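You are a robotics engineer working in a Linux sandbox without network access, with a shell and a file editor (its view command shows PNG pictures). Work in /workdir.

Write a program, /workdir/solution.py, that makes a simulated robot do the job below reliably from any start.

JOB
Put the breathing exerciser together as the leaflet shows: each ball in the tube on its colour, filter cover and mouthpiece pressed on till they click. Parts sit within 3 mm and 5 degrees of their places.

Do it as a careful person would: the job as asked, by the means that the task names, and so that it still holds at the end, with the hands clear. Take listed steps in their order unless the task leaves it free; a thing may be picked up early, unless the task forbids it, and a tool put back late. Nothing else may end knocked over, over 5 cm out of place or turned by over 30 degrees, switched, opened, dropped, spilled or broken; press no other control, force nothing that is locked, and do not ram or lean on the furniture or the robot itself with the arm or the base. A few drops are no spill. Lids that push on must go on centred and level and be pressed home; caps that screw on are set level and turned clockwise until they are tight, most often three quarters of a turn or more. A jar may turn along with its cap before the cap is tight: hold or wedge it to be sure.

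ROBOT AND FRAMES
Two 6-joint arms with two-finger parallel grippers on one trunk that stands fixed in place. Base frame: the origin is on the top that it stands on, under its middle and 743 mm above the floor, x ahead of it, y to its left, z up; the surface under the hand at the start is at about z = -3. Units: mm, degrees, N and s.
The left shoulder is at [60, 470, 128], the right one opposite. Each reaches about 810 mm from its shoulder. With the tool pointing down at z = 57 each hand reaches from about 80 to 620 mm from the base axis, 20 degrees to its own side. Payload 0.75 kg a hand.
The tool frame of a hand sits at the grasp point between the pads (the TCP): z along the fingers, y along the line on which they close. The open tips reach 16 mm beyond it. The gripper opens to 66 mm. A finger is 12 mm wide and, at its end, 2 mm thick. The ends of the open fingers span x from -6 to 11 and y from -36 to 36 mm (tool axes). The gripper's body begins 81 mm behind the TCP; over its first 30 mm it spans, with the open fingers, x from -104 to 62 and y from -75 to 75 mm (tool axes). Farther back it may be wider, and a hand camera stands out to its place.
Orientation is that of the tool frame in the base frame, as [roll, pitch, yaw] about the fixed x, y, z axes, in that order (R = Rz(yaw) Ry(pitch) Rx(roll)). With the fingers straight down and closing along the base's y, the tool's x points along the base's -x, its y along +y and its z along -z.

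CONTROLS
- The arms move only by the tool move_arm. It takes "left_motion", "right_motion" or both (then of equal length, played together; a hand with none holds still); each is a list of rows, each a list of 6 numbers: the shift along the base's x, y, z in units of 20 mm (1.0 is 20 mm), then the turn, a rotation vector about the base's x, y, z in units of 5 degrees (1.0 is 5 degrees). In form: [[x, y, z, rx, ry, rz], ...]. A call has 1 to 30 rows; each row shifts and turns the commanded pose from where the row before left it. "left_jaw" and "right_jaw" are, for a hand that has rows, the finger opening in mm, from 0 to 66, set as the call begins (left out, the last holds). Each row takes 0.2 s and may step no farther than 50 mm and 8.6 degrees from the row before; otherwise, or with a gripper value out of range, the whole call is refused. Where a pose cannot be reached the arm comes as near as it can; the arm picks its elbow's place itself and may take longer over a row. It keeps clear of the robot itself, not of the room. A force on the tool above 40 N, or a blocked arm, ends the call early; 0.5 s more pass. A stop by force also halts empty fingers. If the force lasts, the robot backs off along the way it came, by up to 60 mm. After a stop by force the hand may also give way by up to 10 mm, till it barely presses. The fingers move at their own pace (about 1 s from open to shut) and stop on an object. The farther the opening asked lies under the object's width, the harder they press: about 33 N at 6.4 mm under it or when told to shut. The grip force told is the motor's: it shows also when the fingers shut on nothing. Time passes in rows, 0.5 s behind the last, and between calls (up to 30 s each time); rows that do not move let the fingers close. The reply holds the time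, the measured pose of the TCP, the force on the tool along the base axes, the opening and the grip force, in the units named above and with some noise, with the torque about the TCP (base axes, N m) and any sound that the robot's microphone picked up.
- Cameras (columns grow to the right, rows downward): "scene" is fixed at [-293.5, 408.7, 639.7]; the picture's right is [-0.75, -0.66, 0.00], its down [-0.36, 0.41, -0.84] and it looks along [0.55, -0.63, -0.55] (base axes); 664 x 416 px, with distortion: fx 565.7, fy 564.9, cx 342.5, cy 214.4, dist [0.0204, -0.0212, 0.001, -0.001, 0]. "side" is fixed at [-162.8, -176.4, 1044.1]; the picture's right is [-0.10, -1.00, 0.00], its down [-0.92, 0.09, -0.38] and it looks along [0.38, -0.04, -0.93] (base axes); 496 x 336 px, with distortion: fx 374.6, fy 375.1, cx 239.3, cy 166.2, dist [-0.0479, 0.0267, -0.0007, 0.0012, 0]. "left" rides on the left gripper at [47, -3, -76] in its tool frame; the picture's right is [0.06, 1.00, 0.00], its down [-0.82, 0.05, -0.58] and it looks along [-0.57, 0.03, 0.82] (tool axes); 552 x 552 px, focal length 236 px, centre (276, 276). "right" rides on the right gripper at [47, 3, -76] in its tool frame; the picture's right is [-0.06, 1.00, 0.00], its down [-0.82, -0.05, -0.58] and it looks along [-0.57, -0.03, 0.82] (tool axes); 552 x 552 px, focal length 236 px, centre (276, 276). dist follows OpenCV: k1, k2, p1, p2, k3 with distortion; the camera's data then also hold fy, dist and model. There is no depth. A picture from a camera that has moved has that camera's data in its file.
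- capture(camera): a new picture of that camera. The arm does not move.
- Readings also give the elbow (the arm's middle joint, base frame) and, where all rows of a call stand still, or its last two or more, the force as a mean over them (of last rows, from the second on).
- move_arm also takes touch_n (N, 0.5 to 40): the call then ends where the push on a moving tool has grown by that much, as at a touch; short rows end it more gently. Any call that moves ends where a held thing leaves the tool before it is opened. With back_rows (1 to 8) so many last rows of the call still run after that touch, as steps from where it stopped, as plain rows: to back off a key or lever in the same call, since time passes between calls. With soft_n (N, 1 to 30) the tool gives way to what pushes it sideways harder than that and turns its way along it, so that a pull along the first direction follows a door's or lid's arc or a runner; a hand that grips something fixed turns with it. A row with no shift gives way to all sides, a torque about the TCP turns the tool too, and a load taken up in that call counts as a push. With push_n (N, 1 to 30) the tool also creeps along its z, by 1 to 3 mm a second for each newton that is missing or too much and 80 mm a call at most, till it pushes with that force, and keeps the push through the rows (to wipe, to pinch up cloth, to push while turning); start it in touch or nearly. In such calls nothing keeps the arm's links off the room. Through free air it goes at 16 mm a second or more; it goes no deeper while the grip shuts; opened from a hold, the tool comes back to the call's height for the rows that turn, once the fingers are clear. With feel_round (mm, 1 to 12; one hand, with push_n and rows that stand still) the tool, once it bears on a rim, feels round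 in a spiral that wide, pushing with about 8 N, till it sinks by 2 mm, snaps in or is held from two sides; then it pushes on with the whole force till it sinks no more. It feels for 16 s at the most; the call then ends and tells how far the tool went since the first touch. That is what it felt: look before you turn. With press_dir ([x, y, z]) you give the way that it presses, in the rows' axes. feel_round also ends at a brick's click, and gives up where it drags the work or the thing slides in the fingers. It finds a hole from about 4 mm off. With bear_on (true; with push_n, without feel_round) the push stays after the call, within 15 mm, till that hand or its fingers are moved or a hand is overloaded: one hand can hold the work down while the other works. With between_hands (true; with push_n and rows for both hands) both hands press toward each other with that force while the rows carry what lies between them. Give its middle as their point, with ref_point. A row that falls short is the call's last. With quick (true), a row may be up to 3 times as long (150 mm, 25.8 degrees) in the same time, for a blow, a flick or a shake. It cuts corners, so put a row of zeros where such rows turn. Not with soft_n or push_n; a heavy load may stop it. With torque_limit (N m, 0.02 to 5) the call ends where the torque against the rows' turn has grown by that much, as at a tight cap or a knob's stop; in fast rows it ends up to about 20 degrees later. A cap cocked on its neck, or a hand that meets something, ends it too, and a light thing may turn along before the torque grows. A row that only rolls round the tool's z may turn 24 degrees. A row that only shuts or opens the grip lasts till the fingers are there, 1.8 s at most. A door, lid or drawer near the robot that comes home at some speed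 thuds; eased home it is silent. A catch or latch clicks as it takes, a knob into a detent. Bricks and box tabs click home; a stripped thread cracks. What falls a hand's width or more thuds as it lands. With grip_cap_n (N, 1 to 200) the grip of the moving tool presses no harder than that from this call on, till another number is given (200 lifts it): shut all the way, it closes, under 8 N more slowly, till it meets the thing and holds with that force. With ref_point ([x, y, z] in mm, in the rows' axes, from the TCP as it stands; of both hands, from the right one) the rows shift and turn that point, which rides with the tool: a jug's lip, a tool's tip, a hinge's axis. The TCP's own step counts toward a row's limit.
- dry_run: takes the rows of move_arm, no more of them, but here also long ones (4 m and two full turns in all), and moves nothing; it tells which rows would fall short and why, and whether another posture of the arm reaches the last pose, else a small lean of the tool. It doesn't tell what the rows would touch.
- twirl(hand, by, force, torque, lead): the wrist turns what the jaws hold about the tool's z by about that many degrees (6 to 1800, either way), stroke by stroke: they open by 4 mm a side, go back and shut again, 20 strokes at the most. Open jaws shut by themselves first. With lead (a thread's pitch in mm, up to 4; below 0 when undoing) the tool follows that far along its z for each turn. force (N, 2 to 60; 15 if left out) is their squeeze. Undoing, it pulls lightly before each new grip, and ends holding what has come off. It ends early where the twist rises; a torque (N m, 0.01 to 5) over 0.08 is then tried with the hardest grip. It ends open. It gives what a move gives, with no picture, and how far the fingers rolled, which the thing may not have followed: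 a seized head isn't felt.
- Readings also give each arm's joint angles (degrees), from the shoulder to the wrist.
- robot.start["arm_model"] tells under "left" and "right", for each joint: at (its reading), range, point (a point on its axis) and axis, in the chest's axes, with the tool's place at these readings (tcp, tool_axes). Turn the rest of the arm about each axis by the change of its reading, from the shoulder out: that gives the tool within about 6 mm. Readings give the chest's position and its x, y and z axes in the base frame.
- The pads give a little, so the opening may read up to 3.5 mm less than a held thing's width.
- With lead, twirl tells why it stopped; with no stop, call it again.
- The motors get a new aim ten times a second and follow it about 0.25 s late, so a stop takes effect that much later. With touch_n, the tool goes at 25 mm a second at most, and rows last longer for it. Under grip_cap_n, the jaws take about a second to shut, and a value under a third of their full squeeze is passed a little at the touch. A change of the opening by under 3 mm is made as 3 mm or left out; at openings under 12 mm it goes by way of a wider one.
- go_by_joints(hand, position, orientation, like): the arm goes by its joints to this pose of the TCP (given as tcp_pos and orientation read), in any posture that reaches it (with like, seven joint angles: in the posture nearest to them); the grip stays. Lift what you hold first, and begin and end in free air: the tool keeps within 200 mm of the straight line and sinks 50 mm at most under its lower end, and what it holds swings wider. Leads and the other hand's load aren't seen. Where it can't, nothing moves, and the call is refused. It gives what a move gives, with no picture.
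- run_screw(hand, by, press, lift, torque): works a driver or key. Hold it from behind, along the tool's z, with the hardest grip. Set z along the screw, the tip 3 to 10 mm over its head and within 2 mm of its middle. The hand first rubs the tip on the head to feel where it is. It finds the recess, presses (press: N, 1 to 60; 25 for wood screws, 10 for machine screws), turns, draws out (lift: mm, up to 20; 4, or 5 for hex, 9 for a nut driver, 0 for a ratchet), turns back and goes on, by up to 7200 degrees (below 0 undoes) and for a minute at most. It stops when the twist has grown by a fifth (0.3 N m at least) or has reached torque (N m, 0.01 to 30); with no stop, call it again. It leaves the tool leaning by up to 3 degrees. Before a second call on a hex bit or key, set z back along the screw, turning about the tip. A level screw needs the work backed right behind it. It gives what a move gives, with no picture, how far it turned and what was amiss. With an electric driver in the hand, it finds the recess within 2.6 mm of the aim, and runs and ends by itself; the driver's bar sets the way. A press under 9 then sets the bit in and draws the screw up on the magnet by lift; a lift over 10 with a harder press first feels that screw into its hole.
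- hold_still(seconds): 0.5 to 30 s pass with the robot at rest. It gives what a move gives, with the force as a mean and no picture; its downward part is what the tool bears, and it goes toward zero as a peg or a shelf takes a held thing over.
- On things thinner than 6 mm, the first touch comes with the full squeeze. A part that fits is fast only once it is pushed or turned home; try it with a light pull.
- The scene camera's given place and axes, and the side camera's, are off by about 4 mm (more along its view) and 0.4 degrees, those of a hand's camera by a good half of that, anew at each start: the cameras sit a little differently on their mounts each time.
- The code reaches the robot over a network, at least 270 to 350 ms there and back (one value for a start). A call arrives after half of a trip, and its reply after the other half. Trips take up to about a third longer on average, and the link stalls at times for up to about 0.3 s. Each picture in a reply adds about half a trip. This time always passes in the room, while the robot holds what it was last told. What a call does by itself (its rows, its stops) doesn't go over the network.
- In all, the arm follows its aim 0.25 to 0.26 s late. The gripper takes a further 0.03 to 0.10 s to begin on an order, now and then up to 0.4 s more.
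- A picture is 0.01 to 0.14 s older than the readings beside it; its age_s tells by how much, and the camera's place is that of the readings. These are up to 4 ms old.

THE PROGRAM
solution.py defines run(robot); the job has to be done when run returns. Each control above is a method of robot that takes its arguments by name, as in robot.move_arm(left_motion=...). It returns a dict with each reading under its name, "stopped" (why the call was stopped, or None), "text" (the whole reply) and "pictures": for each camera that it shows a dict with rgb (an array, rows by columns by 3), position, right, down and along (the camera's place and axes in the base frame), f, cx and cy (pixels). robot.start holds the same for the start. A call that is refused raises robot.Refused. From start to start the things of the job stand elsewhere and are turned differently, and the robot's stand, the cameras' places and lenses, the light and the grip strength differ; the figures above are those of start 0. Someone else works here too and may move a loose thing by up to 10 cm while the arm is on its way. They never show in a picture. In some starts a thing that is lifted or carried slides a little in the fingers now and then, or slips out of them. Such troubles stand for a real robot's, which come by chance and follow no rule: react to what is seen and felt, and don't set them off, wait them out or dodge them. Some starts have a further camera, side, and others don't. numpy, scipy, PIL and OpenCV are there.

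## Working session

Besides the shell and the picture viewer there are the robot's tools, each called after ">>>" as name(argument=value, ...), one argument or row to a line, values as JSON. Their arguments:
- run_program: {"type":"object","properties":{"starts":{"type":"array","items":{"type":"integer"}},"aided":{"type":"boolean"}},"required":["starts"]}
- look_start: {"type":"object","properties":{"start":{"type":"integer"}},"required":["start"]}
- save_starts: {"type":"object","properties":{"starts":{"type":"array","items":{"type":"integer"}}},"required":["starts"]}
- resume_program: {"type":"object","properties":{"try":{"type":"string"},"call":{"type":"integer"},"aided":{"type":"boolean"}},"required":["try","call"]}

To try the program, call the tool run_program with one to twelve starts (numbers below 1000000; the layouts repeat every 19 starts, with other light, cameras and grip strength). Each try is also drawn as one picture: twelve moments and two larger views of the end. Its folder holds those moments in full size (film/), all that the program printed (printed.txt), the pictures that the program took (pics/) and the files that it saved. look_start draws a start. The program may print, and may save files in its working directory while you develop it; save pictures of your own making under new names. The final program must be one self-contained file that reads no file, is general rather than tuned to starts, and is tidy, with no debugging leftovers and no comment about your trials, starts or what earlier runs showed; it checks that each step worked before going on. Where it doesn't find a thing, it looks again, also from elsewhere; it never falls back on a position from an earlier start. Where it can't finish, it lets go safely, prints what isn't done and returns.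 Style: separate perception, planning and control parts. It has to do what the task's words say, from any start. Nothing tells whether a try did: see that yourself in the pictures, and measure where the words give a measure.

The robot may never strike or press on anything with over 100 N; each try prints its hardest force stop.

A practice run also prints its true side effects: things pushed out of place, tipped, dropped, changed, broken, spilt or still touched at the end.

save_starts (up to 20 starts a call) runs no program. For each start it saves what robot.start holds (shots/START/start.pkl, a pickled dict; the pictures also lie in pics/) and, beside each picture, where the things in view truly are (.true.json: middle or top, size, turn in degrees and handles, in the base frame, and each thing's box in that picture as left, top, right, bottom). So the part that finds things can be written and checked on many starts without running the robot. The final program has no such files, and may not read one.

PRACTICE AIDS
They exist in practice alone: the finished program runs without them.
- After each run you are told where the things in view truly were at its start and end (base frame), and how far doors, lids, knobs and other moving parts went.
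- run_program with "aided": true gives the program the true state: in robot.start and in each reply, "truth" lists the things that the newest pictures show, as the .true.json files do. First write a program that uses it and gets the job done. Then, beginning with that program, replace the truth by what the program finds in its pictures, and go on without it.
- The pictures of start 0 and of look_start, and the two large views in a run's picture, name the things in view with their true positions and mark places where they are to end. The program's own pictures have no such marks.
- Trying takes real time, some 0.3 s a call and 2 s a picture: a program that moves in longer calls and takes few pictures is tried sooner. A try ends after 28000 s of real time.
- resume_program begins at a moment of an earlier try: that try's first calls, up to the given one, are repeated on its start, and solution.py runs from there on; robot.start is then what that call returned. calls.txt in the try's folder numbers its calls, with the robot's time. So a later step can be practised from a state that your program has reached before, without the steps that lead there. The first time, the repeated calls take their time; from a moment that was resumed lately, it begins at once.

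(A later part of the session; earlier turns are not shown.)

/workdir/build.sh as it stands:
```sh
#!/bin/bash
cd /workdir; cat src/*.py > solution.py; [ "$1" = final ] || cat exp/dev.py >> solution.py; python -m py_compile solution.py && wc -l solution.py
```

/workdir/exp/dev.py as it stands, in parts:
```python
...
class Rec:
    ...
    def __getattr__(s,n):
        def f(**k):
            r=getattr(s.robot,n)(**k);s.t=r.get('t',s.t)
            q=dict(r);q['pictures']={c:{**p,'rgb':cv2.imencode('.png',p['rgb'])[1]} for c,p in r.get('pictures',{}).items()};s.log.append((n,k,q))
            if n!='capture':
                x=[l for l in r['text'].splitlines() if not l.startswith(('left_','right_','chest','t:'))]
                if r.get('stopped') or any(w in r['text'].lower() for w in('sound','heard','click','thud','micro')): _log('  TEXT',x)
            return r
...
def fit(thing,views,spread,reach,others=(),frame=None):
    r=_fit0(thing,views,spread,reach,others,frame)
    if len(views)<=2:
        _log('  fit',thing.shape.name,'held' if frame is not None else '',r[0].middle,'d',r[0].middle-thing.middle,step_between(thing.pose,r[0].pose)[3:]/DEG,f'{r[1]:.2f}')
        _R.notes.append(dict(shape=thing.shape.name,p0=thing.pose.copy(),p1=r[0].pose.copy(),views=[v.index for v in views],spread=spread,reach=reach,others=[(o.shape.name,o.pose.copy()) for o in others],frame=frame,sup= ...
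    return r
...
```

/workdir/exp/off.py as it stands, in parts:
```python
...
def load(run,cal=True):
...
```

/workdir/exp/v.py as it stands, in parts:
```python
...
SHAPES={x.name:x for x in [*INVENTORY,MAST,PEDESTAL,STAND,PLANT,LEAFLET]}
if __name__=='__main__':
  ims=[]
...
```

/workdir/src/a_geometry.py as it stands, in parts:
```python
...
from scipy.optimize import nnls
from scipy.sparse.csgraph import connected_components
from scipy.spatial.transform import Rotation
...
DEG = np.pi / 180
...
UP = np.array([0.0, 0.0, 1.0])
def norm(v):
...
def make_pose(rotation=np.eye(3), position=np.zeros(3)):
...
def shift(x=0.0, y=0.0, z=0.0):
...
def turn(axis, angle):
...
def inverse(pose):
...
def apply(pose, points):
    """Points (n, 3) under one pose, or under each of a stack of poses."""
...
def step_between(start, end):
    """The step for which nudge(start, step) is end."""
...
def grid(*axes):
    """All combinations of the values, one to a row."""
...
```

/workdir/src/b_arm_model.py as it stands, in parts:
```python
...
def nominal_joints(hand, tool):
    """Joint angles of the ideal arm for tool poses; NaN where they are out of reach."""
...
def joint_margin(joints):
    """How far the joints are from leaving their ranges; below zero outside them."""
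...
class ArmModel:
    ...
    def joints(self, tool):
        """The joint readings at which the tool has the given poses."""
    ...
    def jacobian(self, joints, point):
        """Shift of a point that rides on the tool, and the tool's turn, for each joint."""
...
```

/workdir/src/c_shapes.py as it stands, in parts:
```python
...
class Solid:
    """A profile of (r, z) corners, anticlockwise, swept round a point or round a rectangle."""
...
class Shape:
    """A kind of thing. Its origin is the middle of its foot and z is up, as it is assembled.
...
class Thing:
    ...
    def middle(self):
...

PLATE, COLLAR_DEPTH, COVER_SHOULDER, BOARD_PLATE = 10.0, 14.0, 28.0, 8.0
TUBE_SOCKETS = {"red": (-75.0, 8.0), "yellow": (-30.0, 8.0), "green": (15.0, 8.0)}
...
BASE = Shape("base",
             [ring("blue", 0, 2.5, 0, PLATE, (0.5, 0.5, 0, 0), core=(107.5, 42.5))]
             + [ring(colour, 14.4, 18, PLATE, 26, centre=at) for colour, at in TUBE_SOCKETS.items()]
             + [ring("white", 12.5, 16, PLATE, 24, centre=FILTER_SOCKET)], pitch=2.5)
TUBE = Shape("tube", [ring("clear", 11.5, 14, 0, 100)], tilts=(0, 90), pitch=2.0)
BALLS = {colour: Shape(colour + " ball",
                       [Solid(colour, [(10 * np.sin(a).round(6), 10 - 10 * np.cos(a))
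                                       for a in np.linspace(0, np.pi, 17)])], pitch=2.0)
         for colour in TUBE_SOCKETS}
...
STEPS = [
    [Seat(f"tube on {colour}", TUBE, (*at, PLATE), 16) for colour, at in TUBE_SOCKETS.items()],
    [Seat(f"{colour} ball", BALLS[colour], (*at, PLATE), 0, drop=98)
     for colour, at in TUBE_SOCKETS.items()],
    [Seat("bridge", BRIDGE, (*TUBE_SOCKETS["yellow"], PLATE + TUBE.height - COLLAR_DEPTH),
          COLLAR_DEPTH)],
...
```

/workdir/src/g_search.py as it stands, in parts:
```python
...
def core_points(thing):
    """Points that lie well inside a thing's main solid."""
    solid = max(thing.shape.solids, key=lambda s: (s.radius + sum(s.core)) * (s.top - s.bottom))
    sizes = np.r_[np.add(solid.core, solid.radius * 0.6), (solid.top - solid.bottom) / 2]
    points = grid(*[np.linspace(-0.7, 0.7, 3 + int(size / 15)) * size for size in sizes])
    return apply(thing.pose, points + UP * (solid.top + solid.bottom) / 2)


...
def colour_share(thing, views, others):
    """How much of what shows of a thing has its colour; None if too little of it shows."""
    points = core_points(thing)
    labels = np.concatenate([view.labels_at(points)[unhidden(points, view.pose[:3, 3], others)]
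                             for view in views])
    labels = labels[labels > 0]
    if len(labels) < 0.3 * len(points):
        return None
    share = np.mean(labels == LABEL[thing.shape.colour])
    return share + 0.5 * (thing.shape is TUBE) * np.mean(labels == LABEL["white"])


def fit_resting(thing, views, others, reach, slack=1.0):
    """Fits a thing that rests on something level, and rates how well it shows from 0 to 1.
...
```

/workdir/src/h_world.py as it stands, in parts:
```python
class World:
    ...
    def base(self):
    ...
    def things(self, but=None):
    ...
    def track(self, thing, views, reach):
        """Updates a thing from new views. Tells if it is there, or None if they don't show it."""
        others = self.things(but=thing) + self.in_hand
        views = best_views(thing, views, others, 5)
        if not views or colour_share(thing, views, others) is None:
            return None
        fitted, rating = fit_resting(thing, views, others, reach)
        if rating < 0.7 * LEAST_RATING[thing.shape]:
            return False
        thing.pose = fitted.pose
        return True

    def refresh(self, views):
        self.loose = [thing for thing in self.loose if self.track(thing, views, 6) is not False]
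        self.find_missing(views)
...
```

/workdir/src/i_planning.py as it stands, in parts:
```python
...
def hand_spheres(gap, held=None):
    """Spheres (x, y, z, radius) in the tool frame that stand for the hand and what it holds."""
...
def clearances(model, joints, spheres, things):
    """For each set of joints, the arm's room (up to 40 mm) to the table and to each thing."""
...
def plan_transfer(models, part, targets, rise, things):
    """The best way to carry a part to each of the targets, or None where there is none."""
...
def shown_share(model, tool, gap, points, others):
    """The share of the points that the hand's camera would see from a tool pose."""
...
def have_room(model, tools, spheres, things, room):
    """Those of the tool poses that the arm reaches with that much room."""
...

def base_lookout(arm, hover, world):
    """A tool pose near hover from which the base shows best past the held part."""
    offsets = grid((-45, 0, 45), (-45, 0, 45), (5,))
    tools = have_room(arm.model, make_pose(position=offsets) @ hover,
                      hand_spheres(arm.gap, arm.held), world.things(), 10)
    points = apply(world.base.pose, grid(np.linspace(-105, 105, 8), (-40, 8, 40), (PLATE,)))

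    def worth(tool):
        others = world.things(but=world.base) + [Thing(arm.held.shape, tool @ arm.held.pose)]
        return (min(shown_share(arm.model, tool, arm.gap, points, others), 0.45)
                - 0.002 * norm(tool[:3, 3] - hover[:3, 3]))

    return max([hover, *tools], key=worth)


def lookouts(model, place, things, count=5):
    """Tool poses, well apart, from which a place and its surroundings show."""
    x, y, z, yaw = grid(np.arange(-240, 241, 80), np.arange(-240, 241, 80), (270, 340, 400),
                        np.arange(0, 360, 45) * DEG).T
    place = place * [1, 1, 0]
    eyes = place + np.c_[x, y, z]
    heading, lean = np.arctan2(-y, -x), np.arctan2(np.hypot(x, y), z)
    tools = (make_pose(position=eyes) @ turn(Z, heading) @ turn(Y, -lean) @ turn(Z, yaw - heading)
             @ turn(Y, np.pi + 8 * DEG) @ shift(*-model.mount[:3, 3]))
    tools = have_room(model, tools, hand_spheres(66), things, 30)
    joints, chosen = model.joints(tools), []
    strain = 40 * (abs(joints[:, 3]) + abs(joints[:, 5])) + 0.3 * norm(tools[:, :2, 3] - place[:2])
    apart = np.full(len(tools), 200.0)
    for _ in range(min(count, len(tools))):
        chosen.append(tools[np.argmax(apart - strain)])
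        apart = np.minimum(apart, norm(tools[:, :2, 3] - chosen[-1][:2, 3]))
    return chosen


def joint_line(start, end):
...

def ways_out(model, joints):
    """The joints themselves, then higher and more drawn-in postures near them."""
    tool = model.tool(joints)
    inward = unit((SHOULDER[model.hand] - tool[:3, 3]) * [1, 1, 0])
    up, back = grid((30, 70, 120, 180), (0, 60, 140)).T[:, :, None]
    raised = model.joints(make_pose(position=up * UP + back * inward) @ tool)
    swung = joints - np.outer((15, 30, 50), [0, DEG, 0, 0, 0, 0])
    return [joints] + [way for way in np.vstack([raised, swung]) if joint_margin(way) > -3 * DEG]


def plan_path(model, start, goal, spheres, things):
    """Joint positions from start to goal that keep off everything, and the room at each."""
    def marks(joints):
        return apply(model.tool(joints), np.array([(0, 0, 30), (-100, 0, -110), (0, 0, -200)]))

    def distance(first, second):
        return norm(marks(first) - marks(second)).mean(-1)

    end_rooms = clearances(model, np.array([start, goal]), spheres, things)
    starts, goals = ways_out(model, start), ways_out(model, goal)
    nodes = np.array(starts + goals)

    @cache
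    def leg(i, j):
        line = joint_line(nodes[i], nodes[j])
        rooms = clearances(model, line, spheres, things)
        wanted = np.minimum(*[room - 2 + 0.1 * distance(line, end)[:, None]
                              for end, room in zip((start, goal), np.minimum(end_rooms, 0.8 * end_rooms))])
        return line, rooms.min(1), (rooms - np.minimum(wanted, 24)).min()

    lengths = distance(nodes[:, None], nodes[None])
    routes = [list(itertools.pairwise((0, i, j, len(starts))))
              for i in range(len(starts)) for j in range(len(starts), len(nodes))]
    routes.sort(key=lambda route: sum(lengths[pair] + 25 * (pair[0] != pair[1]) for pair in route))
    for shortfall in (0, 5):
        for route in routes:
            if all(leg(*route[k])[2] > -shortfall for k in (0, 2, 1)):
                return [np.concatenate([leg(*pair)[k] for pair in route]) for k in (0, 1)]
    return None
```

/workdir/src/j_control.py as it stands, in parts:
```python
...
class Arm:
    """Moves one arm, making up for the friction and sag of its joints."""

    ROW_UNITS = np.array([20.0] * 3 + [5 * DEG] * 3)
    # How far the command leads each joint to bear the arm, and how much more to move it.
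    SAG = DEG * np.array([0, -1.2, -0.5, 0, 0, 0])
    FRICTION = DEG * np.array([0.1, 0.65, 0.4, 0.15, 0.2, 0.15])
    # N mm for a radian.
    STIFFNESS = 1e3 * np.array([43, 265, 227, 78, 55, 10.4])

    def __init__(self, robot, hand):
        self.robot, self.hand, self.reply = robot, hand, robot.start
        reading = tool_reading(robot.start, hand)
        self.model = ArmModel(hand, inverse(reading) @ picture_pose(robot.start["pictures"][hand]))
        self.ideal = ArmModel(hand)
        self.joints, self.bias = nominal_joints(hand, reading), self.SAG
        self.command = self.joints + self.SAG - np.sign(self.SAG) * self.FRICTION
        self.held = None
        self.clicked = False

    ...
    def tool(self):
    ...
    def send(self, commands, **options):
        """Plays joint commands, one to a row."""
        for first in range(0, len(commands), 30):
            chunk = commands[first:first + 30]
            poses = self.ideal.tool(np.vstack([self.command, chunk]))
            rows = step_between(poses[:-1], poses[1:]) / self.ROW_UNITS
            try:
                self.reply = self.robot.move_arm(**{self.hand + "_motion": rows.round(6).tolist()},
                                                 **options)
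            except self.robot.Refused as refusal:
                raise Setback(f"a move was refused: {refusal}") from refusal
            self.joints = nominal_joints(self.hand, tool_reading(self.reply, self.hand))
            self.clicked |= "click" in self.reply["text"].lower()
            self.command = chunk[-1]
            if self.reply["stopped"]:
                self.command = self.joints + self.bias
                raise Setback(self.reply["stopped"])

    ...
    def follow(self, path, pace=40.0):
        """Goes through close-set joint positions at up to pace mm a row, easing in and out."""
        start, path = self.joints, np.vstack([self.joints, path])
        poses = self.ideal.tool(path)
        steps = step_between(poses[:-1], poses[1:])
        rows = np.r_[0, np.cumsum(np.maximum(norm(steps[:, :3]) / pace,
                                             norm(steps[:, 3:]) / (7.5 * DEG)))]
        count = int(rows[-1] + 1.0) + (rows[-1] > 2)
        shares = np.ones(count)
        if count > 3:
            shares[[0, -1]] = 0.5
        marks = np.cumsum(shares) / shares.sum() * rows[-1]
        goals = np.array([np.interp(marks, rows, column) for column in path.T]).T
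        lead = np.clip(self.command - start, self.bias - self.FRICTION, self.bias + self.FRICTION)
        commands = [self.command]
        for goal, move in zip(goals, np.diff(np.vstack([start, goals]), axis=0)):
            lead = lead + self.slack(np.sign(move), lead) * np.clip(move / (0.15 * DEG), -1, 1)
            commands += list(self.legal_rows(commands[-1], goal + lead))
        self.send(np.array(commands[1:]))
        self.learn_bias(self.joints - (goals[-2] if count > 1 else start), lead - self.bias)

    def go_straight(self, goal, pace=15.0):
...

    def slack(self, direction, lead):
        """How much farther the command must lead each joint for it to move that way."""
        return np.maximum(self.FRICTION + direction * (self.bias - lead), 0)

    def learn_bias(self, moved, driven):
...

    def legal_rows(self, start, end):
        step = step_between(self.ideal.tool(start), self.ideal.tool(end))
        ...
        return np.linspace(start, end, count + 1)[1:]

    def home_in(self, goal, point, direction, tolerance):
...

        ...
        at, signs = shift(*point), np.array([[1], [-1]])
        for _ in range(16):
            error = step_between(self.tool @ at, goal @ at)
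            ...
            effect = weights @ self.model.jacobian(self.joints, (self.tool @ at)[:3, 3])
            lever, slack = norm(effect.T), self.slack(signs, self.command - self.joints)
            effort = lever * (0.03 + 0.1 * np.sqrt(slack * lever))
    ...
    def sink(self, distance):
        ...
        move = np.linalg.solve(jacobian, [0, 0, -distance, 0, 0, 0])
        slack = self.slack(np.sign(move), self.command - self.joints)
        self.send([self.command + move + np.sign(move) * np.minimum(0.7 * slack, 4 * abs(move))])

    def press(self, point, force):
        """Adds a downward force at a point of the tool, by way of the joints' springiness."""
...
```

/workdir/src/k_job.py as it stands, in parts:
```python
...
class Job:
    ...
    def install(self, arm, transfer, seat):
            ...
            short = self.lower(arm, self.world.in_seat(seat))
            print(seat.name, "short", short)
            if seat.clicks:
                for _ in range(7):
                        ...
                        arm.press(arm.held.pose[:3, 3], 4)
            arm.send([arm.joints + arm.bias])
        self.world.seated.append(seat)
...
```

```bash
cd /workdir && python - <<'E'
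import re
p='src/j_control.py';s=open(p).read()
s=s.replace('''    # How far the command leads each joint to bear the arm, and how much more to move it.
    SAG = DEG * np.array([0, -1.2, -0.5, 0, 0, 0])
    FRICTION = DEG * np.array([0.1, 0.65, 0.4, 0.15, 0.2, 0.15])
''','''    # How far the command leads each joint to bear the arm, and how much more to move it:
    # a constant part, and a part for each 100 mm of the hand's lever about that joint.
    SAG = DEG * np.array([(0, 0.3, 0, 0, 0, 0), (0, 0.28, 0.16, 0.44, 0.29, 0)])
    FRICTION = DEG * np.array([(0.14, 0.04, 0.2, 0.13, 0.15, 0.13), (0, 0.15, 0.07, 0, 0, 0)])
    LEAD_AT_REST = DEG * np.array([0, -0.72, -0.44, 0, 0, 0])
''')
s=s.replace('''        self.joints, self.bias = nominal_joints(hand, reading), self.SAG
        self.command = self.joints + self.SAG - np.sign(self.SAG) * self.FRICTION
''','''        self.joints, self.trim = nominal_joints(hand, reading), np.zeros(6)
        self.command = self.joints + self.LEAD_AT_REST
''')
s=s.replace('''                self.command = self.joints + self.bias
                raise''','''                self.command = self.joints + self.leads(self.joints)[0]
                raise''')
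s=s.replace('''        lead = np.clip(self.command - start, self.bias - self.FRICTION, self.bias + self.FRICTION)
        commands = [self.command]
        for goal, move in zip(goals, np.diff(np.vstack([start, goals]), axis=0)):
            lead = lead + self.slack(np.sign(move), lead) * np.clip(move / (0.15 * DEG), -1, 1)
            commands += list(self.legal_rows(commands[-1], goal + lead))
        self.send(np.array(commands[1:]))
        self.learn_bias(self.joints - (goals[-2] if count > 1 else start), lead - self.bias)
''','''        tension, commands = self.tension(), [self.command]
        for goal, move in zip(goals, np.diff(np.vstack([start, goals]), axis=0)):
            tension += (np.sign(move) - tension) * np.minimum(abs(move) / (0.15 * DEG), 1)
            self.trim *= np.exp(-abs(move).max() / (60 * DEG))
            sag, friction = self.leads(goal)
            commands += list(self.legal_rows(commands[-1], goal + sag + tension * friction))
        self.send(np.array(commands[1:]))
        self.learn_trim(self.joints - (goals[-2] if count > 1 else start), tension)
''')
a=s.index('    def slack(');b=s.index('    def legal_rows')
s=s[:a]+'''    def leads(self, joints):
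        """The lead at which each joint floats, and how far from that its friction holds it."""
        weight = apply(self.ideal.tool(joints), np.array([(0, 0, -110)]))[0]
        lever = self.ideal.jacobian(joints, weight)[Z] / 100
        return (self.SAG[0] + self.SAG[1] * lever + self.trim,
                self.FRICTION[0] + self.FRICTION[1] * abs(lever))

    def tension(self):
        """How near each joint is to sliding: -1 backward, 1 forward."""
        sag, friction = self.leads(self.joints)
        return np.clip((self.command - self.joints - sag) / friction, -1, 1)

    def slack(self, direction):
        """How much farther the command must lead each joint for it to move that way."""
        return self.leads(self.joints)[1] * (1 - direction * self.tension())

    def learn_trim(self, moved, driven):
        sag, friction = self.leads(self.joints)
        surplus = self.command - self.joints - sag
        sliding = moved * np.sign(driven) > 0.08 * DEG
        self.trim += surplus - np.where(sliding, friction * np.sign(moved),
                                        np.clip(surplus, -friction, friction))

'''+s[b:]
s=s.replace('self.slack(signs, self.command - self.joints)','self.slack(signs)').replace('self.slack(np.sign(move), self.command - self.joints)','self.slack(np.sign(move))').replace('learn_bias','learn_trim')
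s=s.replace('''            self.learn_trim(self.joints - before, drive)
''','''            self.learn_trim(self.joints - before, drive)
            tolerance += 0.1 * (attempt > 3)
''').replace('for _ in range(16):','for attempt in range(20):')
s=s.replace('''    def press(self''','''    def ease(self):
        """Stops pressing."""
        self.send([self.joints + self.leads(self.joints)[0]])

    def press(self''')
open(p,'w').write(s)

p='src/c_shapes.py';s=open(p).read()
s=s.replace('PLATE, COLLAR_DEPTH, COVER_SHOULDER, BOARD_PLATE = 10.0, 14.0, 28.0, 8.0','PLATE, FLOOR, COLLAR_DEPTH, COVER_SHOULDER, BOARD_PLATE = 10.0, 12.0, 14.0, 28.0, 8.0')
s=s.replace('TUBE, (*at, PLATE), 16)','TUBE, (*at, FLOOR), 14)').replace('(*at, PLATE), 0, drop=98)','(*at, FLOOR), 0, drop=98)').replace('PLATE + TUBE.height','FLOOR + TUBE.height')
s=s.rstrip()+'''


@cache
def assembly(seats):
    """The shape of the base together with the parts in the given seats."""
    return Shape("exerciser", BASE.solids + [
        Solid(solid.colour, solid.profile + [0, seat.place[Z]],
              np.add(solid.centre, seat.place[:2]), solid.core)
        for seat in seats if not seat.drop for solid in seat.shape.solids], pitch=BASE.pitch)


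'''
open(p,'w').write(s)

p='src/h_world.py';s=open(p).read()
s=s.replace('''        if not views or colour_share(thing, views, others) is None:
            return None
        fitted, rating = fit_resting(thing, views, others, reach)
''','''        if not views or colour_share(thing, views, others) is None:
            return None
        if thing.shape is BASE:
            whole = Thing(assembly(tuple(self.seated)), thing.pose)
            apart = [other for other in self.fixtures + self.loose + self.in_hand if other is not thing]
            fitted, support = fit(whole, views, [8, 8, 1, 0.2, 0.2, 8], reach, apart)
            rating = support * (colour_share(Thing(BASE, fitted.pose), views, others) or 0)
        else:
            fitted, rating = fit_resting(thing, views, others, reach)
''')
open(p,'w').write(s)
p='src/g_search.py';s=open(p).read()
s=s.replace('if len(labels) < 0.3 * len(points):','if len(labels) < min(0.3 * len(points), 15):')
s=s.replace('''    points = grid(*[np.linspace(-0.7, 0.7, 3 + int(size / 15)) * size for size in sizes])''','''    points = grid(*[np.linspace(-1, 1, 3 + int(size / 15)) * max(0.7 * size, size - 7)
                    for size in sizes])''')
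open(p,'w').write(s)
p='src/k_job.py';s=open(p).read()
s=s.replace("arm.send([arm.joints + arm.bias])","arm.ease()").replace('''            print(seat.name, "short", short)\n''','')
open(p,'w').write(s)
E
./build.sh
```

```text
1775 solution.py
```

>>> run_program(
  starts=[1,2],
  aided=true,
)

```text
start 1: the program ran to its end; ended at 355 s after 225 calls; force stops 0; side effects: breath bridge is still touched; picture: runs/009_start1/film.png
truly, at the start (base frame, mm): exerciser base middle [254.0, -63.0, 11.0], turned -19.0 degrees; clear tube middle [254.0, 370.0, 48.0], turned -140.0 degrees; red ball middle [232.0, 156.0, 8.0], turned -46.0 degrees; clear tube middle [306.0, 283.0, 48.0], turned -60.0 degrees; yellow ball middle [372.0, 71.0, 8.0], turned 158.0 degrees; clear tube middle [230.0, 262.0, 48.0], turned 172.0 degrees; green ball middle [410.0, 14.0, 8.0], turned 54.0 degrees; top bridge middle [466.0, -92.0, 9.0], turned -145.0 degrees; filter middle [390.0, -223.0, 10.0], turned 136.0 degrees; filter cover middle [256.0, -257.0, 20.0], turned 135.0 degrees; mouthpiece middle [317.0, -362.0, 11.0], turned 61.0 degrees; drying board middle [471.0, 295.0, 9.0], turned -93.0 degrees; exerciser leaflet middle [657.0, 36.0, 130.0], turned -93.0 degrees
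truly, at the end (base frame, mm): exerciser base middle [253.0, -62.0, 11.0], turned -19.0 degrees; clear tube middle [228.0, -45.0, 60.0], turned -123.0 degrees; red ball middle [185.0, -29.0, 20.0], turned -17.0 degrees; clear tube middle [270.0, -59.0, 60.0], turned -78.0 degrees; yellow ball middle [227.0, -43.0, 20.0], turned 174.0 degrees; clear tube middle [185.0, -29.0, 60.0], turned 118.0 degrees; green ball middle [270.0, -59.0, 20.0], turned 5.0 degrees; top bridge middle [270.0, -45.0, 145.0], turned 161.0 degrees; filter middle [390.0, -223.0, 10.0], turned 136.0 degrees; filter cover middle [256.0, -257.0, 20.0], turned 135.0 degrees; mouthpiece middle [317.0, -362.0, 11.0], turned 61.0 degrees; exerciser leaflet middle [657.0, 36.0, 130.0], turned -93.0 degrees; drying board middle [471.0, 295.0, 9.0], turned -93.0 degrees
setback the base isn't where it was

start 2: the program ran to its end; ended at 310 s after 191 calls; force stops 0; side effects: breath yellow is still touched; picture: runs/009_start2/film.png
truly, at the start (base frame, mm): exerciser base middle [301.0, -96.0, 6.0], turned 13.0 degrees; clear tube middle [338.0, 198.0, 43.0], turned -110.0 degrees; red ball middle [360.0, 348.0, 3.0], turned 20.0 degrees; clear tube middle [237.0, 34.0, 43.0], turned -87.0 degrees; yellow ball middle [614.0, 270.0, 3.0], turned 97.0 degrees; clear tube middle [466.0, 0.0, 43.0], turned 154.0 degrees; green ball middle [360.0, 50.0, 3.0], turned -119.0 degrees; top bridge middle [311.0, -469.0, 4.0], turned -40.0 degrees; filter middle [526.0, -312.0, 5.0], turned -144.0 degrees; filter cover middle [380.0, -272.0, 15.0], turned 7.0 degrees; mouthpiece middle [593.0, -333.0, 7.0], turned 119.0 degrees; drying board middle [450.0, 179.0, 4.0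], turned -87.0 degrees; exerciser leaflet middle [667.0, -64.0, 126.0], turned -86.0 degrees
truly, at the end (base frame, mm): exerciser base middle [301.0, -96.0, 6.0], turned 13.0 degrees; clear tube middle [226.0, -104.0, 55.0], turned -148.0 degrees; red ball middle [226.0, -103.0, 15.0], turned -42.0 degrees; clear tube middle [314.0, -84.0, 55.0], turned -101.0 degrees; yellow ball middle [613.0, 269.0, 31.0], turned 97.0 degrees; clear tube middle [270.0, -94.0, 55.0], turned 120.0 degrees; green ball middle [313.0, -83.0, 15.0], turned -166.0 degrees; top bridge middle [311.0, -469.0, 4.0], turned -40.0 degrees; filter middle [526.0, -312.0, 5.0], turned -144.0 degrees; filter cover middle [380.0, -272.0, 15.0], turned 7.0 degrees; mouthpiece middle [593.0, -333.0, 7.0], turned 119.0 degrees; drying board middle [450.0, 179.0, 4.0], turned -87.0 degrees; pot of basil middle [632.0, 480.0, 118.0], turned -75.0 degrees; exerciser leaflet middle [667.0, -64.0, 126.0], turned -86.0 degrees
setback there is no free way
```

```bash
cd /workdir && grep -E "travel|home_in|PICK|SETB|exerc" runs/009_start1/dev.txt | cut -c1-140|tail -32; tail -5 runs/009_start1/dev.txt; tail -12 runs/009_start2/dev.txt; python exp/v.py 009_start1 225 $(grep -E "fit exerc" runs/009_start1/dev.txt | tail -2 | cut -c2-4) $(grep "PICK bridge" runs/009_start1/dev.txt | cut -c2-4)f
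```

```text
[112   196] PICK tube left cost 0.6 [245.5 369.1  50.2] -> [224.2 -43.4  60.4] tilt 10 10 held [18.5 -0.  91.7]
[113   201]   travel left [238.8 373.8 152.8] err [ 1.6 -0.2  2.5 -0.2 -0.  -0.2] 0.0s
[120   207]   home_in 3 [-1.   0.1  0.9 -0.4  0.1  0.1]
[124   216]   travel left [224.9 -43.4 143.1] err [-1.6  0.7  1.4 -0.1  0.2 -0.4] 0.4s
[125   216]   fit exerciser  [250.9 -60.6  54.4] d [ 0.7 -0.2 -0.2] [ 0.1  0.1 -0.1] 0.94
[131   223]   home_in 4 [ 0.   0.4 -1.   0.4  0.2  0.2]
[143   236] PICK red ball left cost 1.7 [226.5 155.8   9.8] -> [182.3 -29.6 118.2] tilt 0 10 held [ 3.7  0.  21. ]
[144   240]   travel left [228.2 152.5  80.8] err [ 0.4 -0.2  2.  -0.2  0.1 -0.1] 0.0s
[152   248]   home_in 4 [-0.2  0.2 -0.   0.2 -0.   0.1]
[156   255]   travel left [183.6 -30.5 147.9] err [-0.3  0.8  2.3 -0.1 -0.2 -0.1] 0.0s
[157   255]   fit exerciser  [251.8 -61.4  54.6] d [ 0.9 -0.8  0.2] [ 0.  -0.3  0.1] 0.73
[163   262]   home_in 4 [ 0.4 -0.  -0.6  0.  -0.2  0.1]
[167   271]   travel left [260. 470. 300.] err [ 1.3 -0.2  1.9 -0.  -0.2 -0.2] 0.0s
[167   271] PICK green ball right cost 1.9 [406.2  16.9  10.6] -> [268.8 -58.5 118.7] tilt 10 0 held [ 5.4  0.  20.8]
[168   275]   travel right [400.4  10.5  81.2] err [-0.1  2.2 -0.9 -0.1 -0.1  0.2] 0.0s
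[177   284]   home_in 5 [ 0.6  0.1  0.2  0.  -0.4 -0.2]
[181   291]   travel right [317.5 -58.7 153.9] err [-1.1  0.5 -1.4 -0.1  0.3  0. ] 0.0s
[182   291]   fit exerciser  [250.8 -60.4  54.3] d [-1.   1.  -0.3] [0.3 0.2 0. ] 0.84
[187   297]   home_in 3 [-1.1 -0.2 -0.2 -0.2  0.4  0.4]
[191   305]   travel right [ 260. -470.  300.] err [-0.1  1.7 -1.7 -0.2  0.1 -0.2] 0.0s
[191   305] PICK yellow ball left cost 1.9 [367.5  73.7   9.7] -> [224.9 -43.3 118.3] tilt 0 10 held [ 3.7 -0.  21. ]
[192   309]   travel left [369.9  70.9  80.7] err [-1.4  0.   0.6 -0.2  0.1 -0.2] 0.0s
[199   316]   home_in 3 [-0.2 -0.1  0.8  0.2 -0.1 -0.2]
[203   324]   travel left [225.8 -44.1 150.5] err [-0.3  0.3  2.9 -0.2  0.  -0.3] 0.1s
[204   324]   fit exerciser  [250.7 -60.8  54.8] d [-0.1 -0.4  0.5] [-0.2 -0.1 -0.2] 0.87
[207   327]   home_in 1 [ 0.4  0.8  1.7  0.2 -0.1  0. ]
[211   336]   travel left [260. 470. 300.] err [ 1.8  0.2  2.5 -0.  -0.1  0. ] 0.0s
[211   336] PICK bridge right cost 1.1 [462.4 -87.2  10.5] -> [224.4 -43.8 107.7] tilt 10 10 held [ 6.8  0.  27.7]
[212   339]   travel right [455.2 -92.1  87.1] err [ 0.1  0.2 -0.5 -0.6  0.1  0. ] 0.0s
[220   347]   home_in 4 [ 0.2 -0.3 -0.5  0.3 -0.5 -0.2]
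[224   355]   travel right [269.  -43.8 162. ] err [-1.2  0.5 -1.  -0.2  0.2  0.2] 0.1s
[225   355] SETBACK the base isn't where it was
[223   351]   fit bridge held [462.4 -88.   34.3] d [2.  1.4 2.2] [-0.2 -0.5 -0. ] 0.92
[224   355]   travel right [269.  -43.8 162. ] err [-1.2  0.5 -1.  -0.2  0.2  0.2] 0.1s
[225   355]   fit bridge held [268.7 -43.4 145.4] d [ 0.6 -0.1 -0.1] [ 0.6 -0.1  0.1] 0.90
[225   355] SETBACK the base isn't where it was
[225   355] END cpu 39.281345983
[178   292]   TEXT ["left joints allow a turn about the tool's z of: [170.0, -180.0]", 'heard: thud']
[178   292]   gap 35 35.4 0.1
[180   294] PICK yellow ball left cost 2.7 [622.3 270.9  11.1] -> [279.  -95.3 119.2] tilt 10 20 held [ 5.4  0.  20.8]
[181   300]   travel left [613.9 273.   81.6] err [-1.2  1.7  0.9  0.2 -0.2 -0.1] 0.2s
[182   300]   gap 35 35.4 0.0
[183   300]   fit yellow ball  [621.5 271.2  10.2] d [-0.8  0.3 -0.9] [-0.  -0.   0.5] 0.96
[185   302]   fit yellow ball  [621.5 271.2  10.3] d [0.  0.  0.1] [-0.  -0.   0.2] 1.00
[188   306]   home_in 3 [-0.6  0.1  0.4 -0.3 -0.4  0.1]
[189   308]   gap 11 18.4 33.3
[191   310]   fit yellow ball held [622.3 269.8  36. ] d [ 2.3 -0.7 -1.6] [-0.1 -0.4  0. ] 0.97
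[191   310] SETBACK there is no free way
[191   310] END cpu 40.274036079Traceback (most recent call last):
  File "/workdir/exp/v.py", line 12, in <module>
    if i in n['views']: ims.append(overlay(Thing(SHAPES[n['shape']],n['p1']),V[i],[Thing(SHAPES[a],b) for a,b in n['others']]))
                                                 ~~~~~~^^^^^^^^^^^^
KeyError: 'exerciser'
```

View /workdir/tmp/a.png

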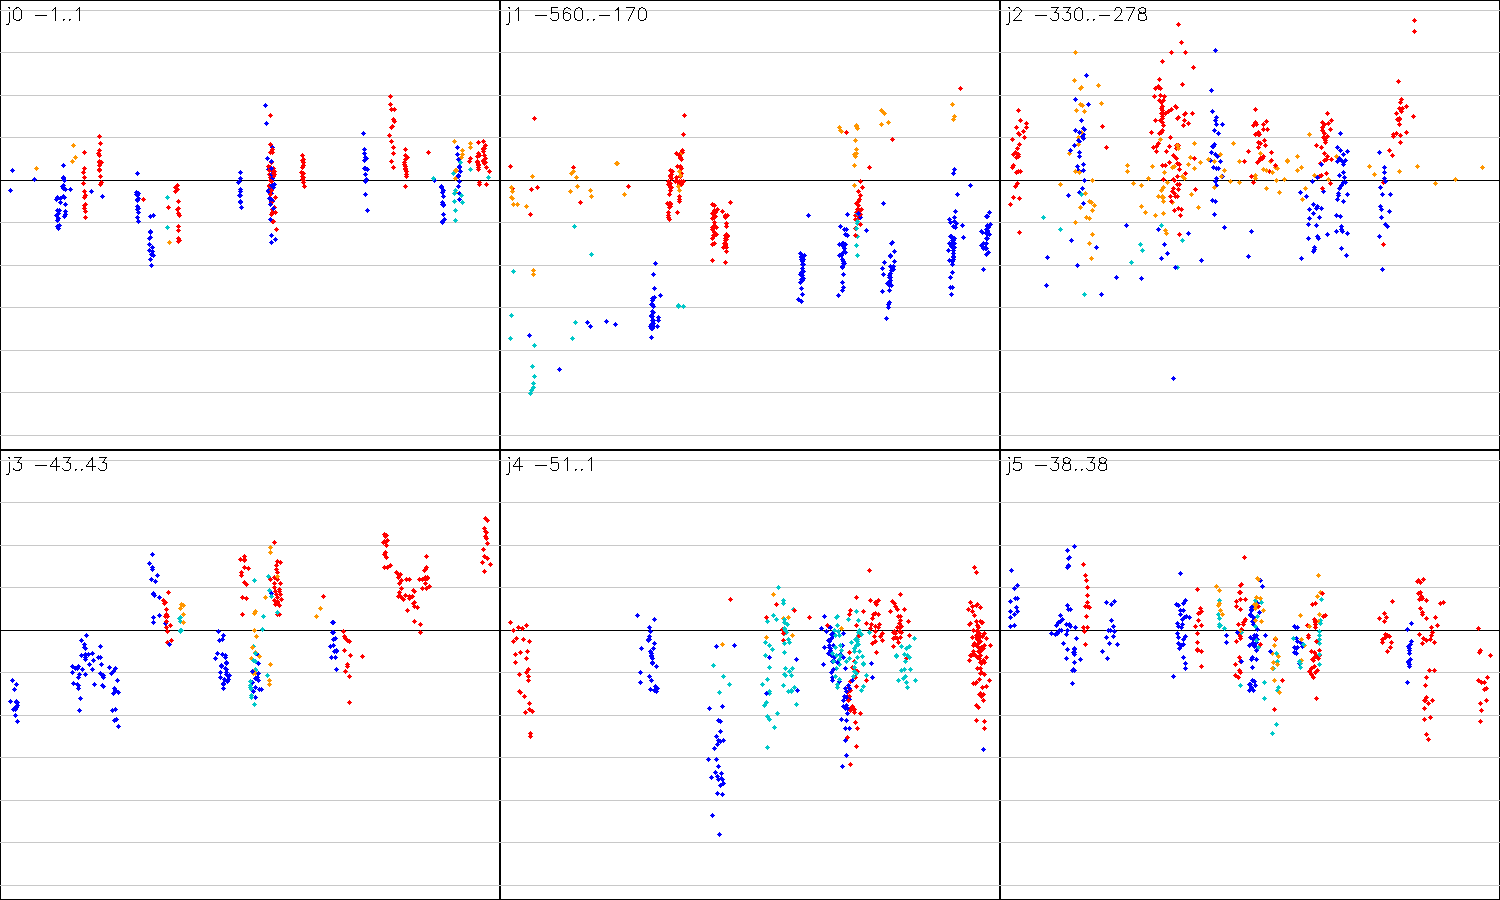

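```bash
cd /workdir && python - <<'E'
p='exp/v.py';s=open(p).read()
s=s.replace("if __name__","""SEATS={x.name:x for st in STEPS for x in st}
def shp(n): return assembly(tuple(SEATS[k] for k in n.get('seated',list(SEATS)[:3]))) if n['shape']=='exerciser' else SHAPES[n['shape']]
if __name__""").replace("Thing(SHAPES[n['shape']],n['p1'])","Thing(shp(n),n['p1'])")
open(p,'w').write(s)
p='exp/dev.py';s=open(p).read()
s=s.replace("dict(shape=thing.shape.name,","dict(shape=thing.shape.name,seated=[x.name for x in _R.job.world.seated],")
s=s.replace("('left_','right_','chest','t:')","('left','right','chest','t:')")
open(p,'w').write(s)
E
python exp/v.py 009_start1 225 157 166f 190f 210f
```

```text
(no output)
```

View /workdir/tmp/a.png

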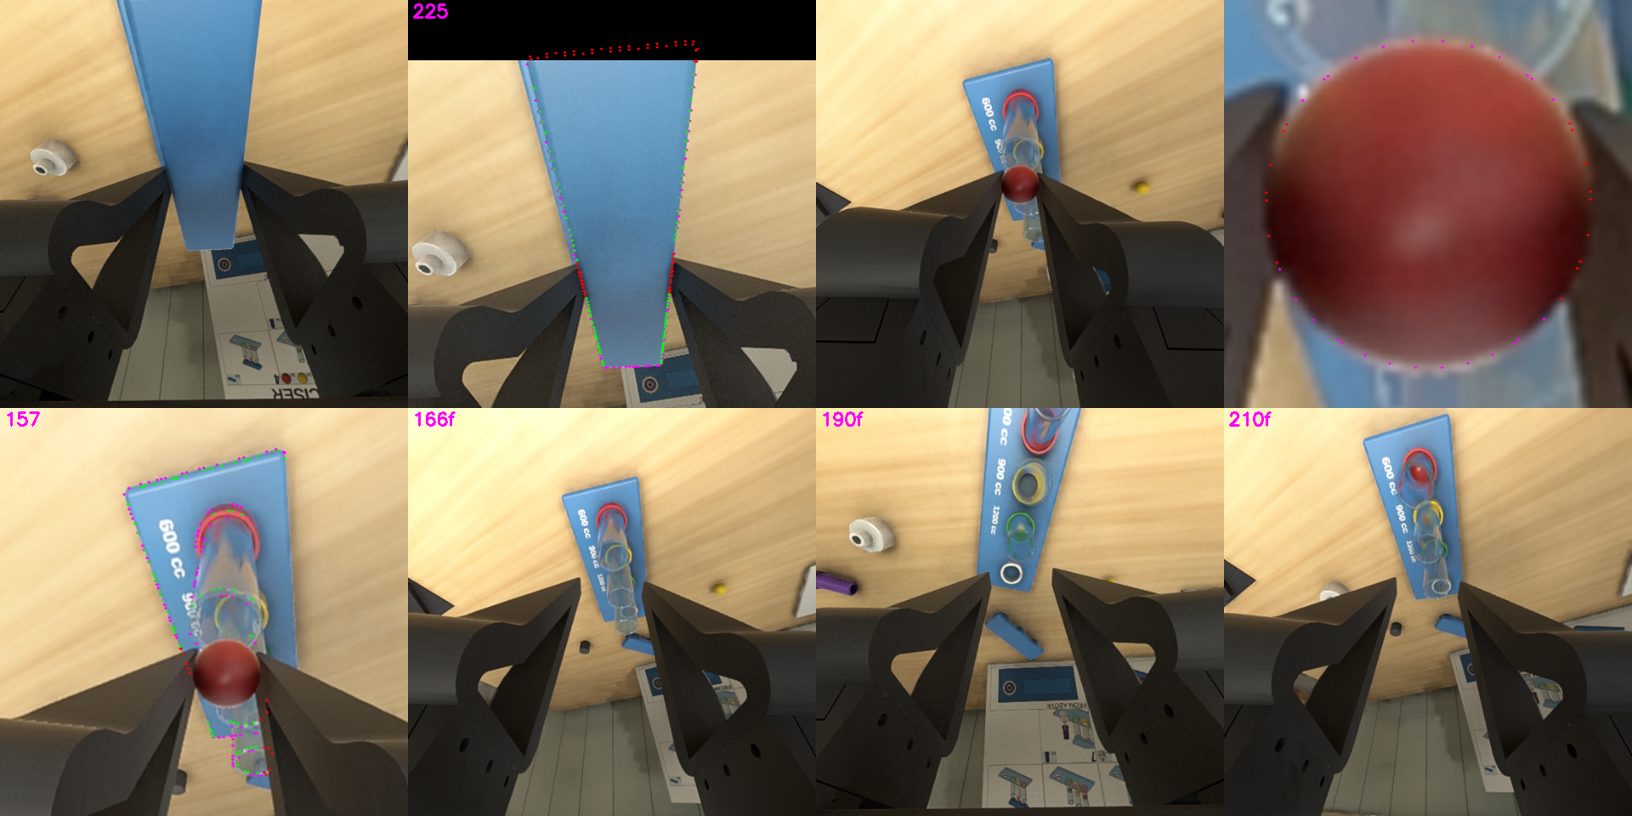

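```bash
cd /workdir && cat > exp/t_x.py <<'E'
__name__='x'
exec(open('/workdir/exp/v.py').read())
views,models,tr,notes=load('009_start2');n=notes[-2];things=[Thing(SHAPES[a],b) for a,b in n['others']]
m=models['left'];q=views[-1].joints;T=m.tool(q);held=Thing(BALLS['yellow'],inverse(T)@notes[-1]['p1']);sp=hand_spheres(18,held)
print(q/DEG,[t.shape.name for t in things]);print(clearances(m,np.array(ways_out(m,q)),sp,things).round())
part=Thing(held.shape,n['p1']);tg=Thing(held.shape,shift(279,-95.3,109.2))
t=plan_transfer(models,part,[tg],20,things)[0];g=m.joints(shift(z=20)@t.place);print(g/DEG);print(clearances(m,np.array(ways_out(m,g)),sp,things).round())
print(plan_path(m,q,g,sp,things) is None)
print(clearances(m,joint_line(q,g)[::3],sp,things).round())
E
python exp/t_x.py
```

```text
[-21.7   48.48  50.1    5.28  72.69  -4.05] ['mast', 'pedestal', 'pedestal', "leaflet's stand", 'plant', 'tube', 'tube', 'tube', 'green ball', 'red ball', 'base', 'drying board', 'bridge', 'mouthpiece', 'filter', 'filter cover']
[[25. 40. 40. 40. 24. 19. 40. 40. 40. 40. 40. 40. 40. 40. 40. 40. 40.]
 [40. 40. 40. 40. 30. 19. 40. 40. 40. 40. 40. 40. 40. 40. 40. 40. 40.]
 [40. 40. 40. 40. 40. 14. 40. 40. 40. 40. 40. 40. 40. 40. 40. 40. 40.]
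 [40. 40. 40. 40. 40. 40. 40. 40. 40. 40. 40. 40. 40. 40. 40. 40. 40.]
 [40. 40. 40. 40. 30. 19. 40. 40. 40. 40. 40. 40. 40. 40. 40. 40. 40.]
 [40. 40. 40. 40. 40. 14. 40. 40. 40. 40. 40. 40. 40. 40. 40. 40. 40.]
 [40. 40. 40. 40. 40. 40. 40. 40. 40. 40. 40. 40. 40. 40. 40. 40. 40.]
 [40. 40. 40. 40. 40. 14. 40. 40. 40. 40. 40. 40. 40. 40. 40. 40. 40.]
 [40. 40. 40. 40. 40. 40. 40. 40. 40. 40. 40. 40. 40. 40. 40. 40. 40.]
 [40. 40. 40. 40. 40. 40. 40. 40. 40. 40. 40. 40. 40. 40. 40. 40. 40.]
 [40. 40. 40. 40. 40. 40. 40. 40. 40. 40. 40. 40. 40. 40. 40. 40. 40.]
 [40. 40. 40. 40. 40. 21. 40. 40. 40. 40. 40. 40. 40. 40. 40. 40. 40.]
 [40. 40. 40. 40. 40. 40. 40. 40. 40. 40. 40. 40. 40. 40. 40. 40. 40.]
 [40. 40. 40. 40. 40. 40. 40. 40. 40. 40. 40. 40. 40. 40. 40. 40. 40.]]
[-70.01  40.75  47.32   2.2   73.84   9.02]
[[40. 40. 40. 40. 40. 40. 29. 29. 16. 40. 40. 40. 40. 40. 40. 40. 40.]
 [40. 40. 40. 40. 40. 40. 40. 40. 40. 40. 40. 40. 40. 40. 40. 40. 40.]
 [40. 40. 40. 40. 40. 40. 40. 40. 40. 40. 40. 40. 40. 40. 40. 40. 40.]
 [40. 40. 40. 40. 40. 40. 40. 40. 40. 40. 40. 40. 40. 40. 40. 40. 40.]
 [40. 40. 40. 40. 40. 40. 40. 40. 40. 40. 40. 40. 40. 40. 40. 40. 40.]
 [40. 40. 40. 40. 40. 40. 40. 40. 40. 40. 40. 40. 40. 40. 40. 40. 40.]
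 [40. 40. 40. 40. 40. 40. 40. 40. 40. 40. 40. 40. 40. 40. 40. 40. 40.]
 [40. 40. 40. 40. 40. 40. 40. 40. 40. 40. 40. 40. 40. 40. 40. 40. 40.]
 [40. 40. 40. 40. 40. 40. 40. 40. 40. 40. 40. 40. 40. 40. 40. 40. 40.]
 [40. 40. 40. 40. 40. 40. 40. 40. 40. 40. 40. 40. 40. 40. 40. 40. 40.]
 [40. 40. 40. 40. 40. 40. 40. 40. 40. 40. 40. 40. 40. 40. 40. 40. 40.]
 [40. 40. 40. 40. 40. 40. 40. 40. 40. 40. 40. 40. 40. 40. 40. 40. 40.]]
True
[[ 25.  40.  40.  40.  24.  19.  40.  40.  40.  40.  40.  40.  40.  40.  40.  40.  40.]
 [ 31.  40.  40.  40.  -2.  40.  40.  40.  40.  40.  40.  40.  40.  40.  40.  40.  40.]
 [ 37.  40.  40.  40. -33.  40.  40.  40.  40.  40.  40.  40.  40.  40.  40.  40.  40.]
 [ 40.  40.  40.  40. -15.  40.  40.  40.  40.  40.  40.  40.  40.  40.  40.  40.  40.]
 [ 40.  40.  40.  40.   6.  40.  40.  40.  40.  40.  40.  40.  40.  40.  40.  40.  40.]
 [ 40.  40.  40.  40.  26.  40.  40.  40.  40.  40.  40.  40.  40.  40.  40.  40.  40.]
 [ 40.  40.  40.  40.  40.  40.  40.  40.  40.  40.  40.  40.  40.  40.  40.  40.  40.]
 [ 40.  40.  40.  40.  40.  40.  40.  40.  40.  40.  40.  40.  40.  40.  40.  40.  40.]
 [ 40.  40.  40.  40.  40.  40.  40.  40.  40.  40.  40.  40.  40.  40.  40.  40.  40.]
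 [ 40.  40.  40.  40.  40.  40.  40.  40.  40.  40.  40.  40.  40.  40.  40.  40.  40.]
 [ 40.  40.  40.  40.  40.  40.  40.  40.  40.  40.  40.  40.  40.  40.  40.  40.  40.]
 [ 40.  40.  40.  40.  40.  40.  40.  40.  40.  40.  40.  40.  40.  40.  40.  40.  40.]
 [ 40.  40.  40.  40.  40.  40.  40.  40.  40.  40.  40.  40.  40.  40.  40.  40.  40.]
 [ 40.  40.  40.  40.  40.  40.  36.  40.  40.  40.  40.  40.  40.  40.  40.  40.  40.]
 [ 40.  40.  40.  40.  40.  40.  10.  40.  40.  40.  40.  40.  40.  40.  40.  40.  40.]
 [ 40.  40.  40.  40.  40.  40.   7.  40.  22.  40.  40.  40.  40.  40.  40.  40.  40.]
 [ 40.  40.  40.  40.  40.  40.  21.  36.  14.  40.  40.  40.  40.  40.  40.  40.  40.]]
```

```bash
cd /workdir && python - <<'E'
p='src/i_planning.py';s=open(p).read()
a=s.index('def base_lookout(');b=s.index('def lookouts(')
s=s[:a]+'''def base_lookouts(model, gap, held, hover, world):
    """Tool poses from which the base shows past the held part: hover, or one to either side."""
    offsets = grid((-40, 0, 40), np.arange(-125, 126, 25), (0,)) @ hover[:3, :3].T * [1, 1, 0]
    tools = have_room(model, make_pose(position=offsets + 0.1 * norm(offsets)[:, None] * UP) @ hover,
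                      hand_spheres(gap, held), world.things(), 10)
    points = apply(world.base.pose, grid(np.linspace(-105, 105, 8), (-40, 8, 40), (PLATE,)))

    def worth(tool):
        others = world.things(but=world.base) + [Thing(held.shape, tool @ held.pose)]
        return (min(shown_share(model, tool, gap, points, others), 0.45)
                - 0.002 * norm(tool[:3, 3] - hover[:3, 3]))

    if worth(hover) > 0.3:
        return [hover]
    sideways = (tools[:, :3, 3] - hover[:3, 3]) @ hover[:3, Y]
    best = [max(side, key=worth) for side in (tools[sideways < -9], tools[sideways > 9]) if len(side)]
    return [tool for tool in best if worth(tool) > 0] or [max([hover, *tools], key=worth)]


def bore_lookout(model, tool, gap, ball, things):
    """A tool pose like the given one from which the camera looks straight down on a ball."""
    pitch, yaw, height = grid(np.arange(-30, 31, 10) * DEG, np.arange(-180, 180, 45) * DEG,
                              (240, 270)).T
    tools = turn(Z, yaw) @ tool @ turn(Y, pitch)
    eyes = ball.middle + height[:, None] * UP
    tools = make_pose(position=eyes - (tools @ model.mount)[:, :3, 3]) @ tools
    return min((other for other in have_room(model, tools, hand_spheres(gap), things, 12)
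                if shown_share(model, other, gap, ball.middle[None], [])),
               key=lambda other: norm(step_between(tool, other)[3:]), default=None)


'''+s[b:]
a=s.index('def ways_out(')
s=s[:a]+'''def ways_out(model, joints):
    """Higher and more drawn-in postures near the given one."""
    offsets = np.vstack([grid((0,), (0,), (20, 50, 90, 130)),
                         grid((-70, 0, 70), (-70, 0, 70), (25, 100, 200)),
                         grid((-150, 0, 150), (-150, 0, 150), (110,))])
    raised = model.joints(make_pose(position=offsets) @ model.tool(joints))
    swung = joints - np.outer((15, 30, 50), [0, DEG, 0, 0, 0, 0])
    ways = np.vstack([raised, swung, np.r_[joints[0], -25 * DEG, 95 * DEG, joints[3:]]])
    return ways[joint_margin(ways) > -3 * DEG]


def plan_path(model, start, goal, spheres, things):
    """Joint positions from start to goal that keep off everything, and the room at each.

    Away from its ends, the path prefers to pass higher than any loose thing reaches.
    """
    def marks(joints):
        return apply(model.tool(joints), np.array([(0, 0, 30), (-100, 0, -110), (0, 0, -200)]))

    ends = np.array([start, goal])
    end_rooms = clearances(model, ends, spheres, things)[:, None]
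    nodes = np.vstack([ways_out(model, start), ways_out(model, goal)])
    nodes = np.vstack([ends, nodes[clearances(model, nodes, spheres, things).min(1) > 6]])
    costs = norm(marks(nodes[:, None]) - marks(nodes[None])).mean(-1) + 30

    @cache
    def leg(i, j):
        line = joint_line(nodes[i], nodes[j])
        rooms, away = clearances(model, line, spheres, things), marks(line) - marks(ends[:, None])
        wanted = (end_rooms - 0.2 * abs(end_rooms) - 2 + 0.1 * norm(away).mean(-1)[..., None]).min(0)
        low = (apply(model.tool(line), spheres[:, :3])[..., Z].min(1)
               < np.minimum(norm(away[:, :, 0, :2]).min(0), TUBE.height + 10))
        strain = low.mean() + np.maximum(np.minimum(wanted, 24) - rooms, 0).max() ** 2 / 50
        return line, rooms.min(1), strain if (rooms > np.minimum(wanted, 5)).all() else 1e6

    factors, checked = np.full(costs.shape, 1.3), np.zeros(costs.shape, bool)
    for _ in range(400):
        totals, next_node = dijkstra((costs * factors).T, indices=1, return_predecessors=True)
        route = [(0, next_node[0])]
        while route[-1][1] != 1:
            route.append((route[-1][1], next_node[route[-1][1]]))
        if totals[0] > 1e6:
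            break
        if all(checked[pair] for pair in route):
            return [np.concatenate([leg(*pair)[k] for pair in route]) for k in (0, 1)]
        for pair in route:
            factors[pair], checked[pair] = 1 + leg(*pair)[2], True
        factors[~checked] += 0.02
    return None


'''
open(p,'w').write(s)
p='src/a_geometry.py';s=open(p).read()
s=s.replace('import connected_components','import connected_components, dijkstra')
open(p,'w').write(s)
p='exp/t_x.py';s=open(p).read()
s=s[:s.index('print(plan_path')].replace(';print(clearances(m,np.array(ways_out(m,g)),sp,things).round())','').replace(';print(clearances(m,np.array(ways_out(m,q)),sp,things).round())','')+'''t=time.time();r=plan_path(m,q,g,sp,things);print(time.time()-t);print(np.c_[m.tool(r[0])[:,:3,3],r[1]][::5])
'''
open(p,'w').write(s)
E
python exp/t_x.py
```

```text
[-21.7   48.48  50.1    5.28  72.69  -4.05] ['mast', 'pedestal', 'pedestal', "leaflet's stand", 'plant', 'tube', 'tube', 'tube', 'green ball', 'red ball', 'base', 'drying board', 'bridge', 'mouthpiece', 'filter', 'filter cover']
[-70.01  40.75  47.32   2.2   73.84   9.02]
0.11820721626281738
[[621.69 270.22  49.09  18.94]
 [610.19 268.99  55.01  22.1 ]
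 [597.71 268.34  60.44  25.82]
 [584.29 268.27  65.34  29.1 ]
 [569.98 268.79  69.67  32.49]
 [554.82 269.92  73.42  36.88]
 [553.81 260.97  83.27  39.53]
 [555.98 245.78  98.77  32.12]
 [556.47 230.97 114.44  29.96]
 [555.28 216.64 130.19  33.7 ]
 [552.45 202.89 145.95  40.  ]
 [534.6  179.92 151.5   40.  ]
 [504.2  148.49 155.38  40.  ]
 [471.69 120.22 159.09  40.  ]
 [446.    80.47 162.09  40.  ]
 [409.02  33.74 166.95  40.  ]
 [367.02  -9.11 173.04  40.  ]
 [337.65 -38.66 171.55  40.  ]
 [306.59 -71.09 160.34  25.61]]
```

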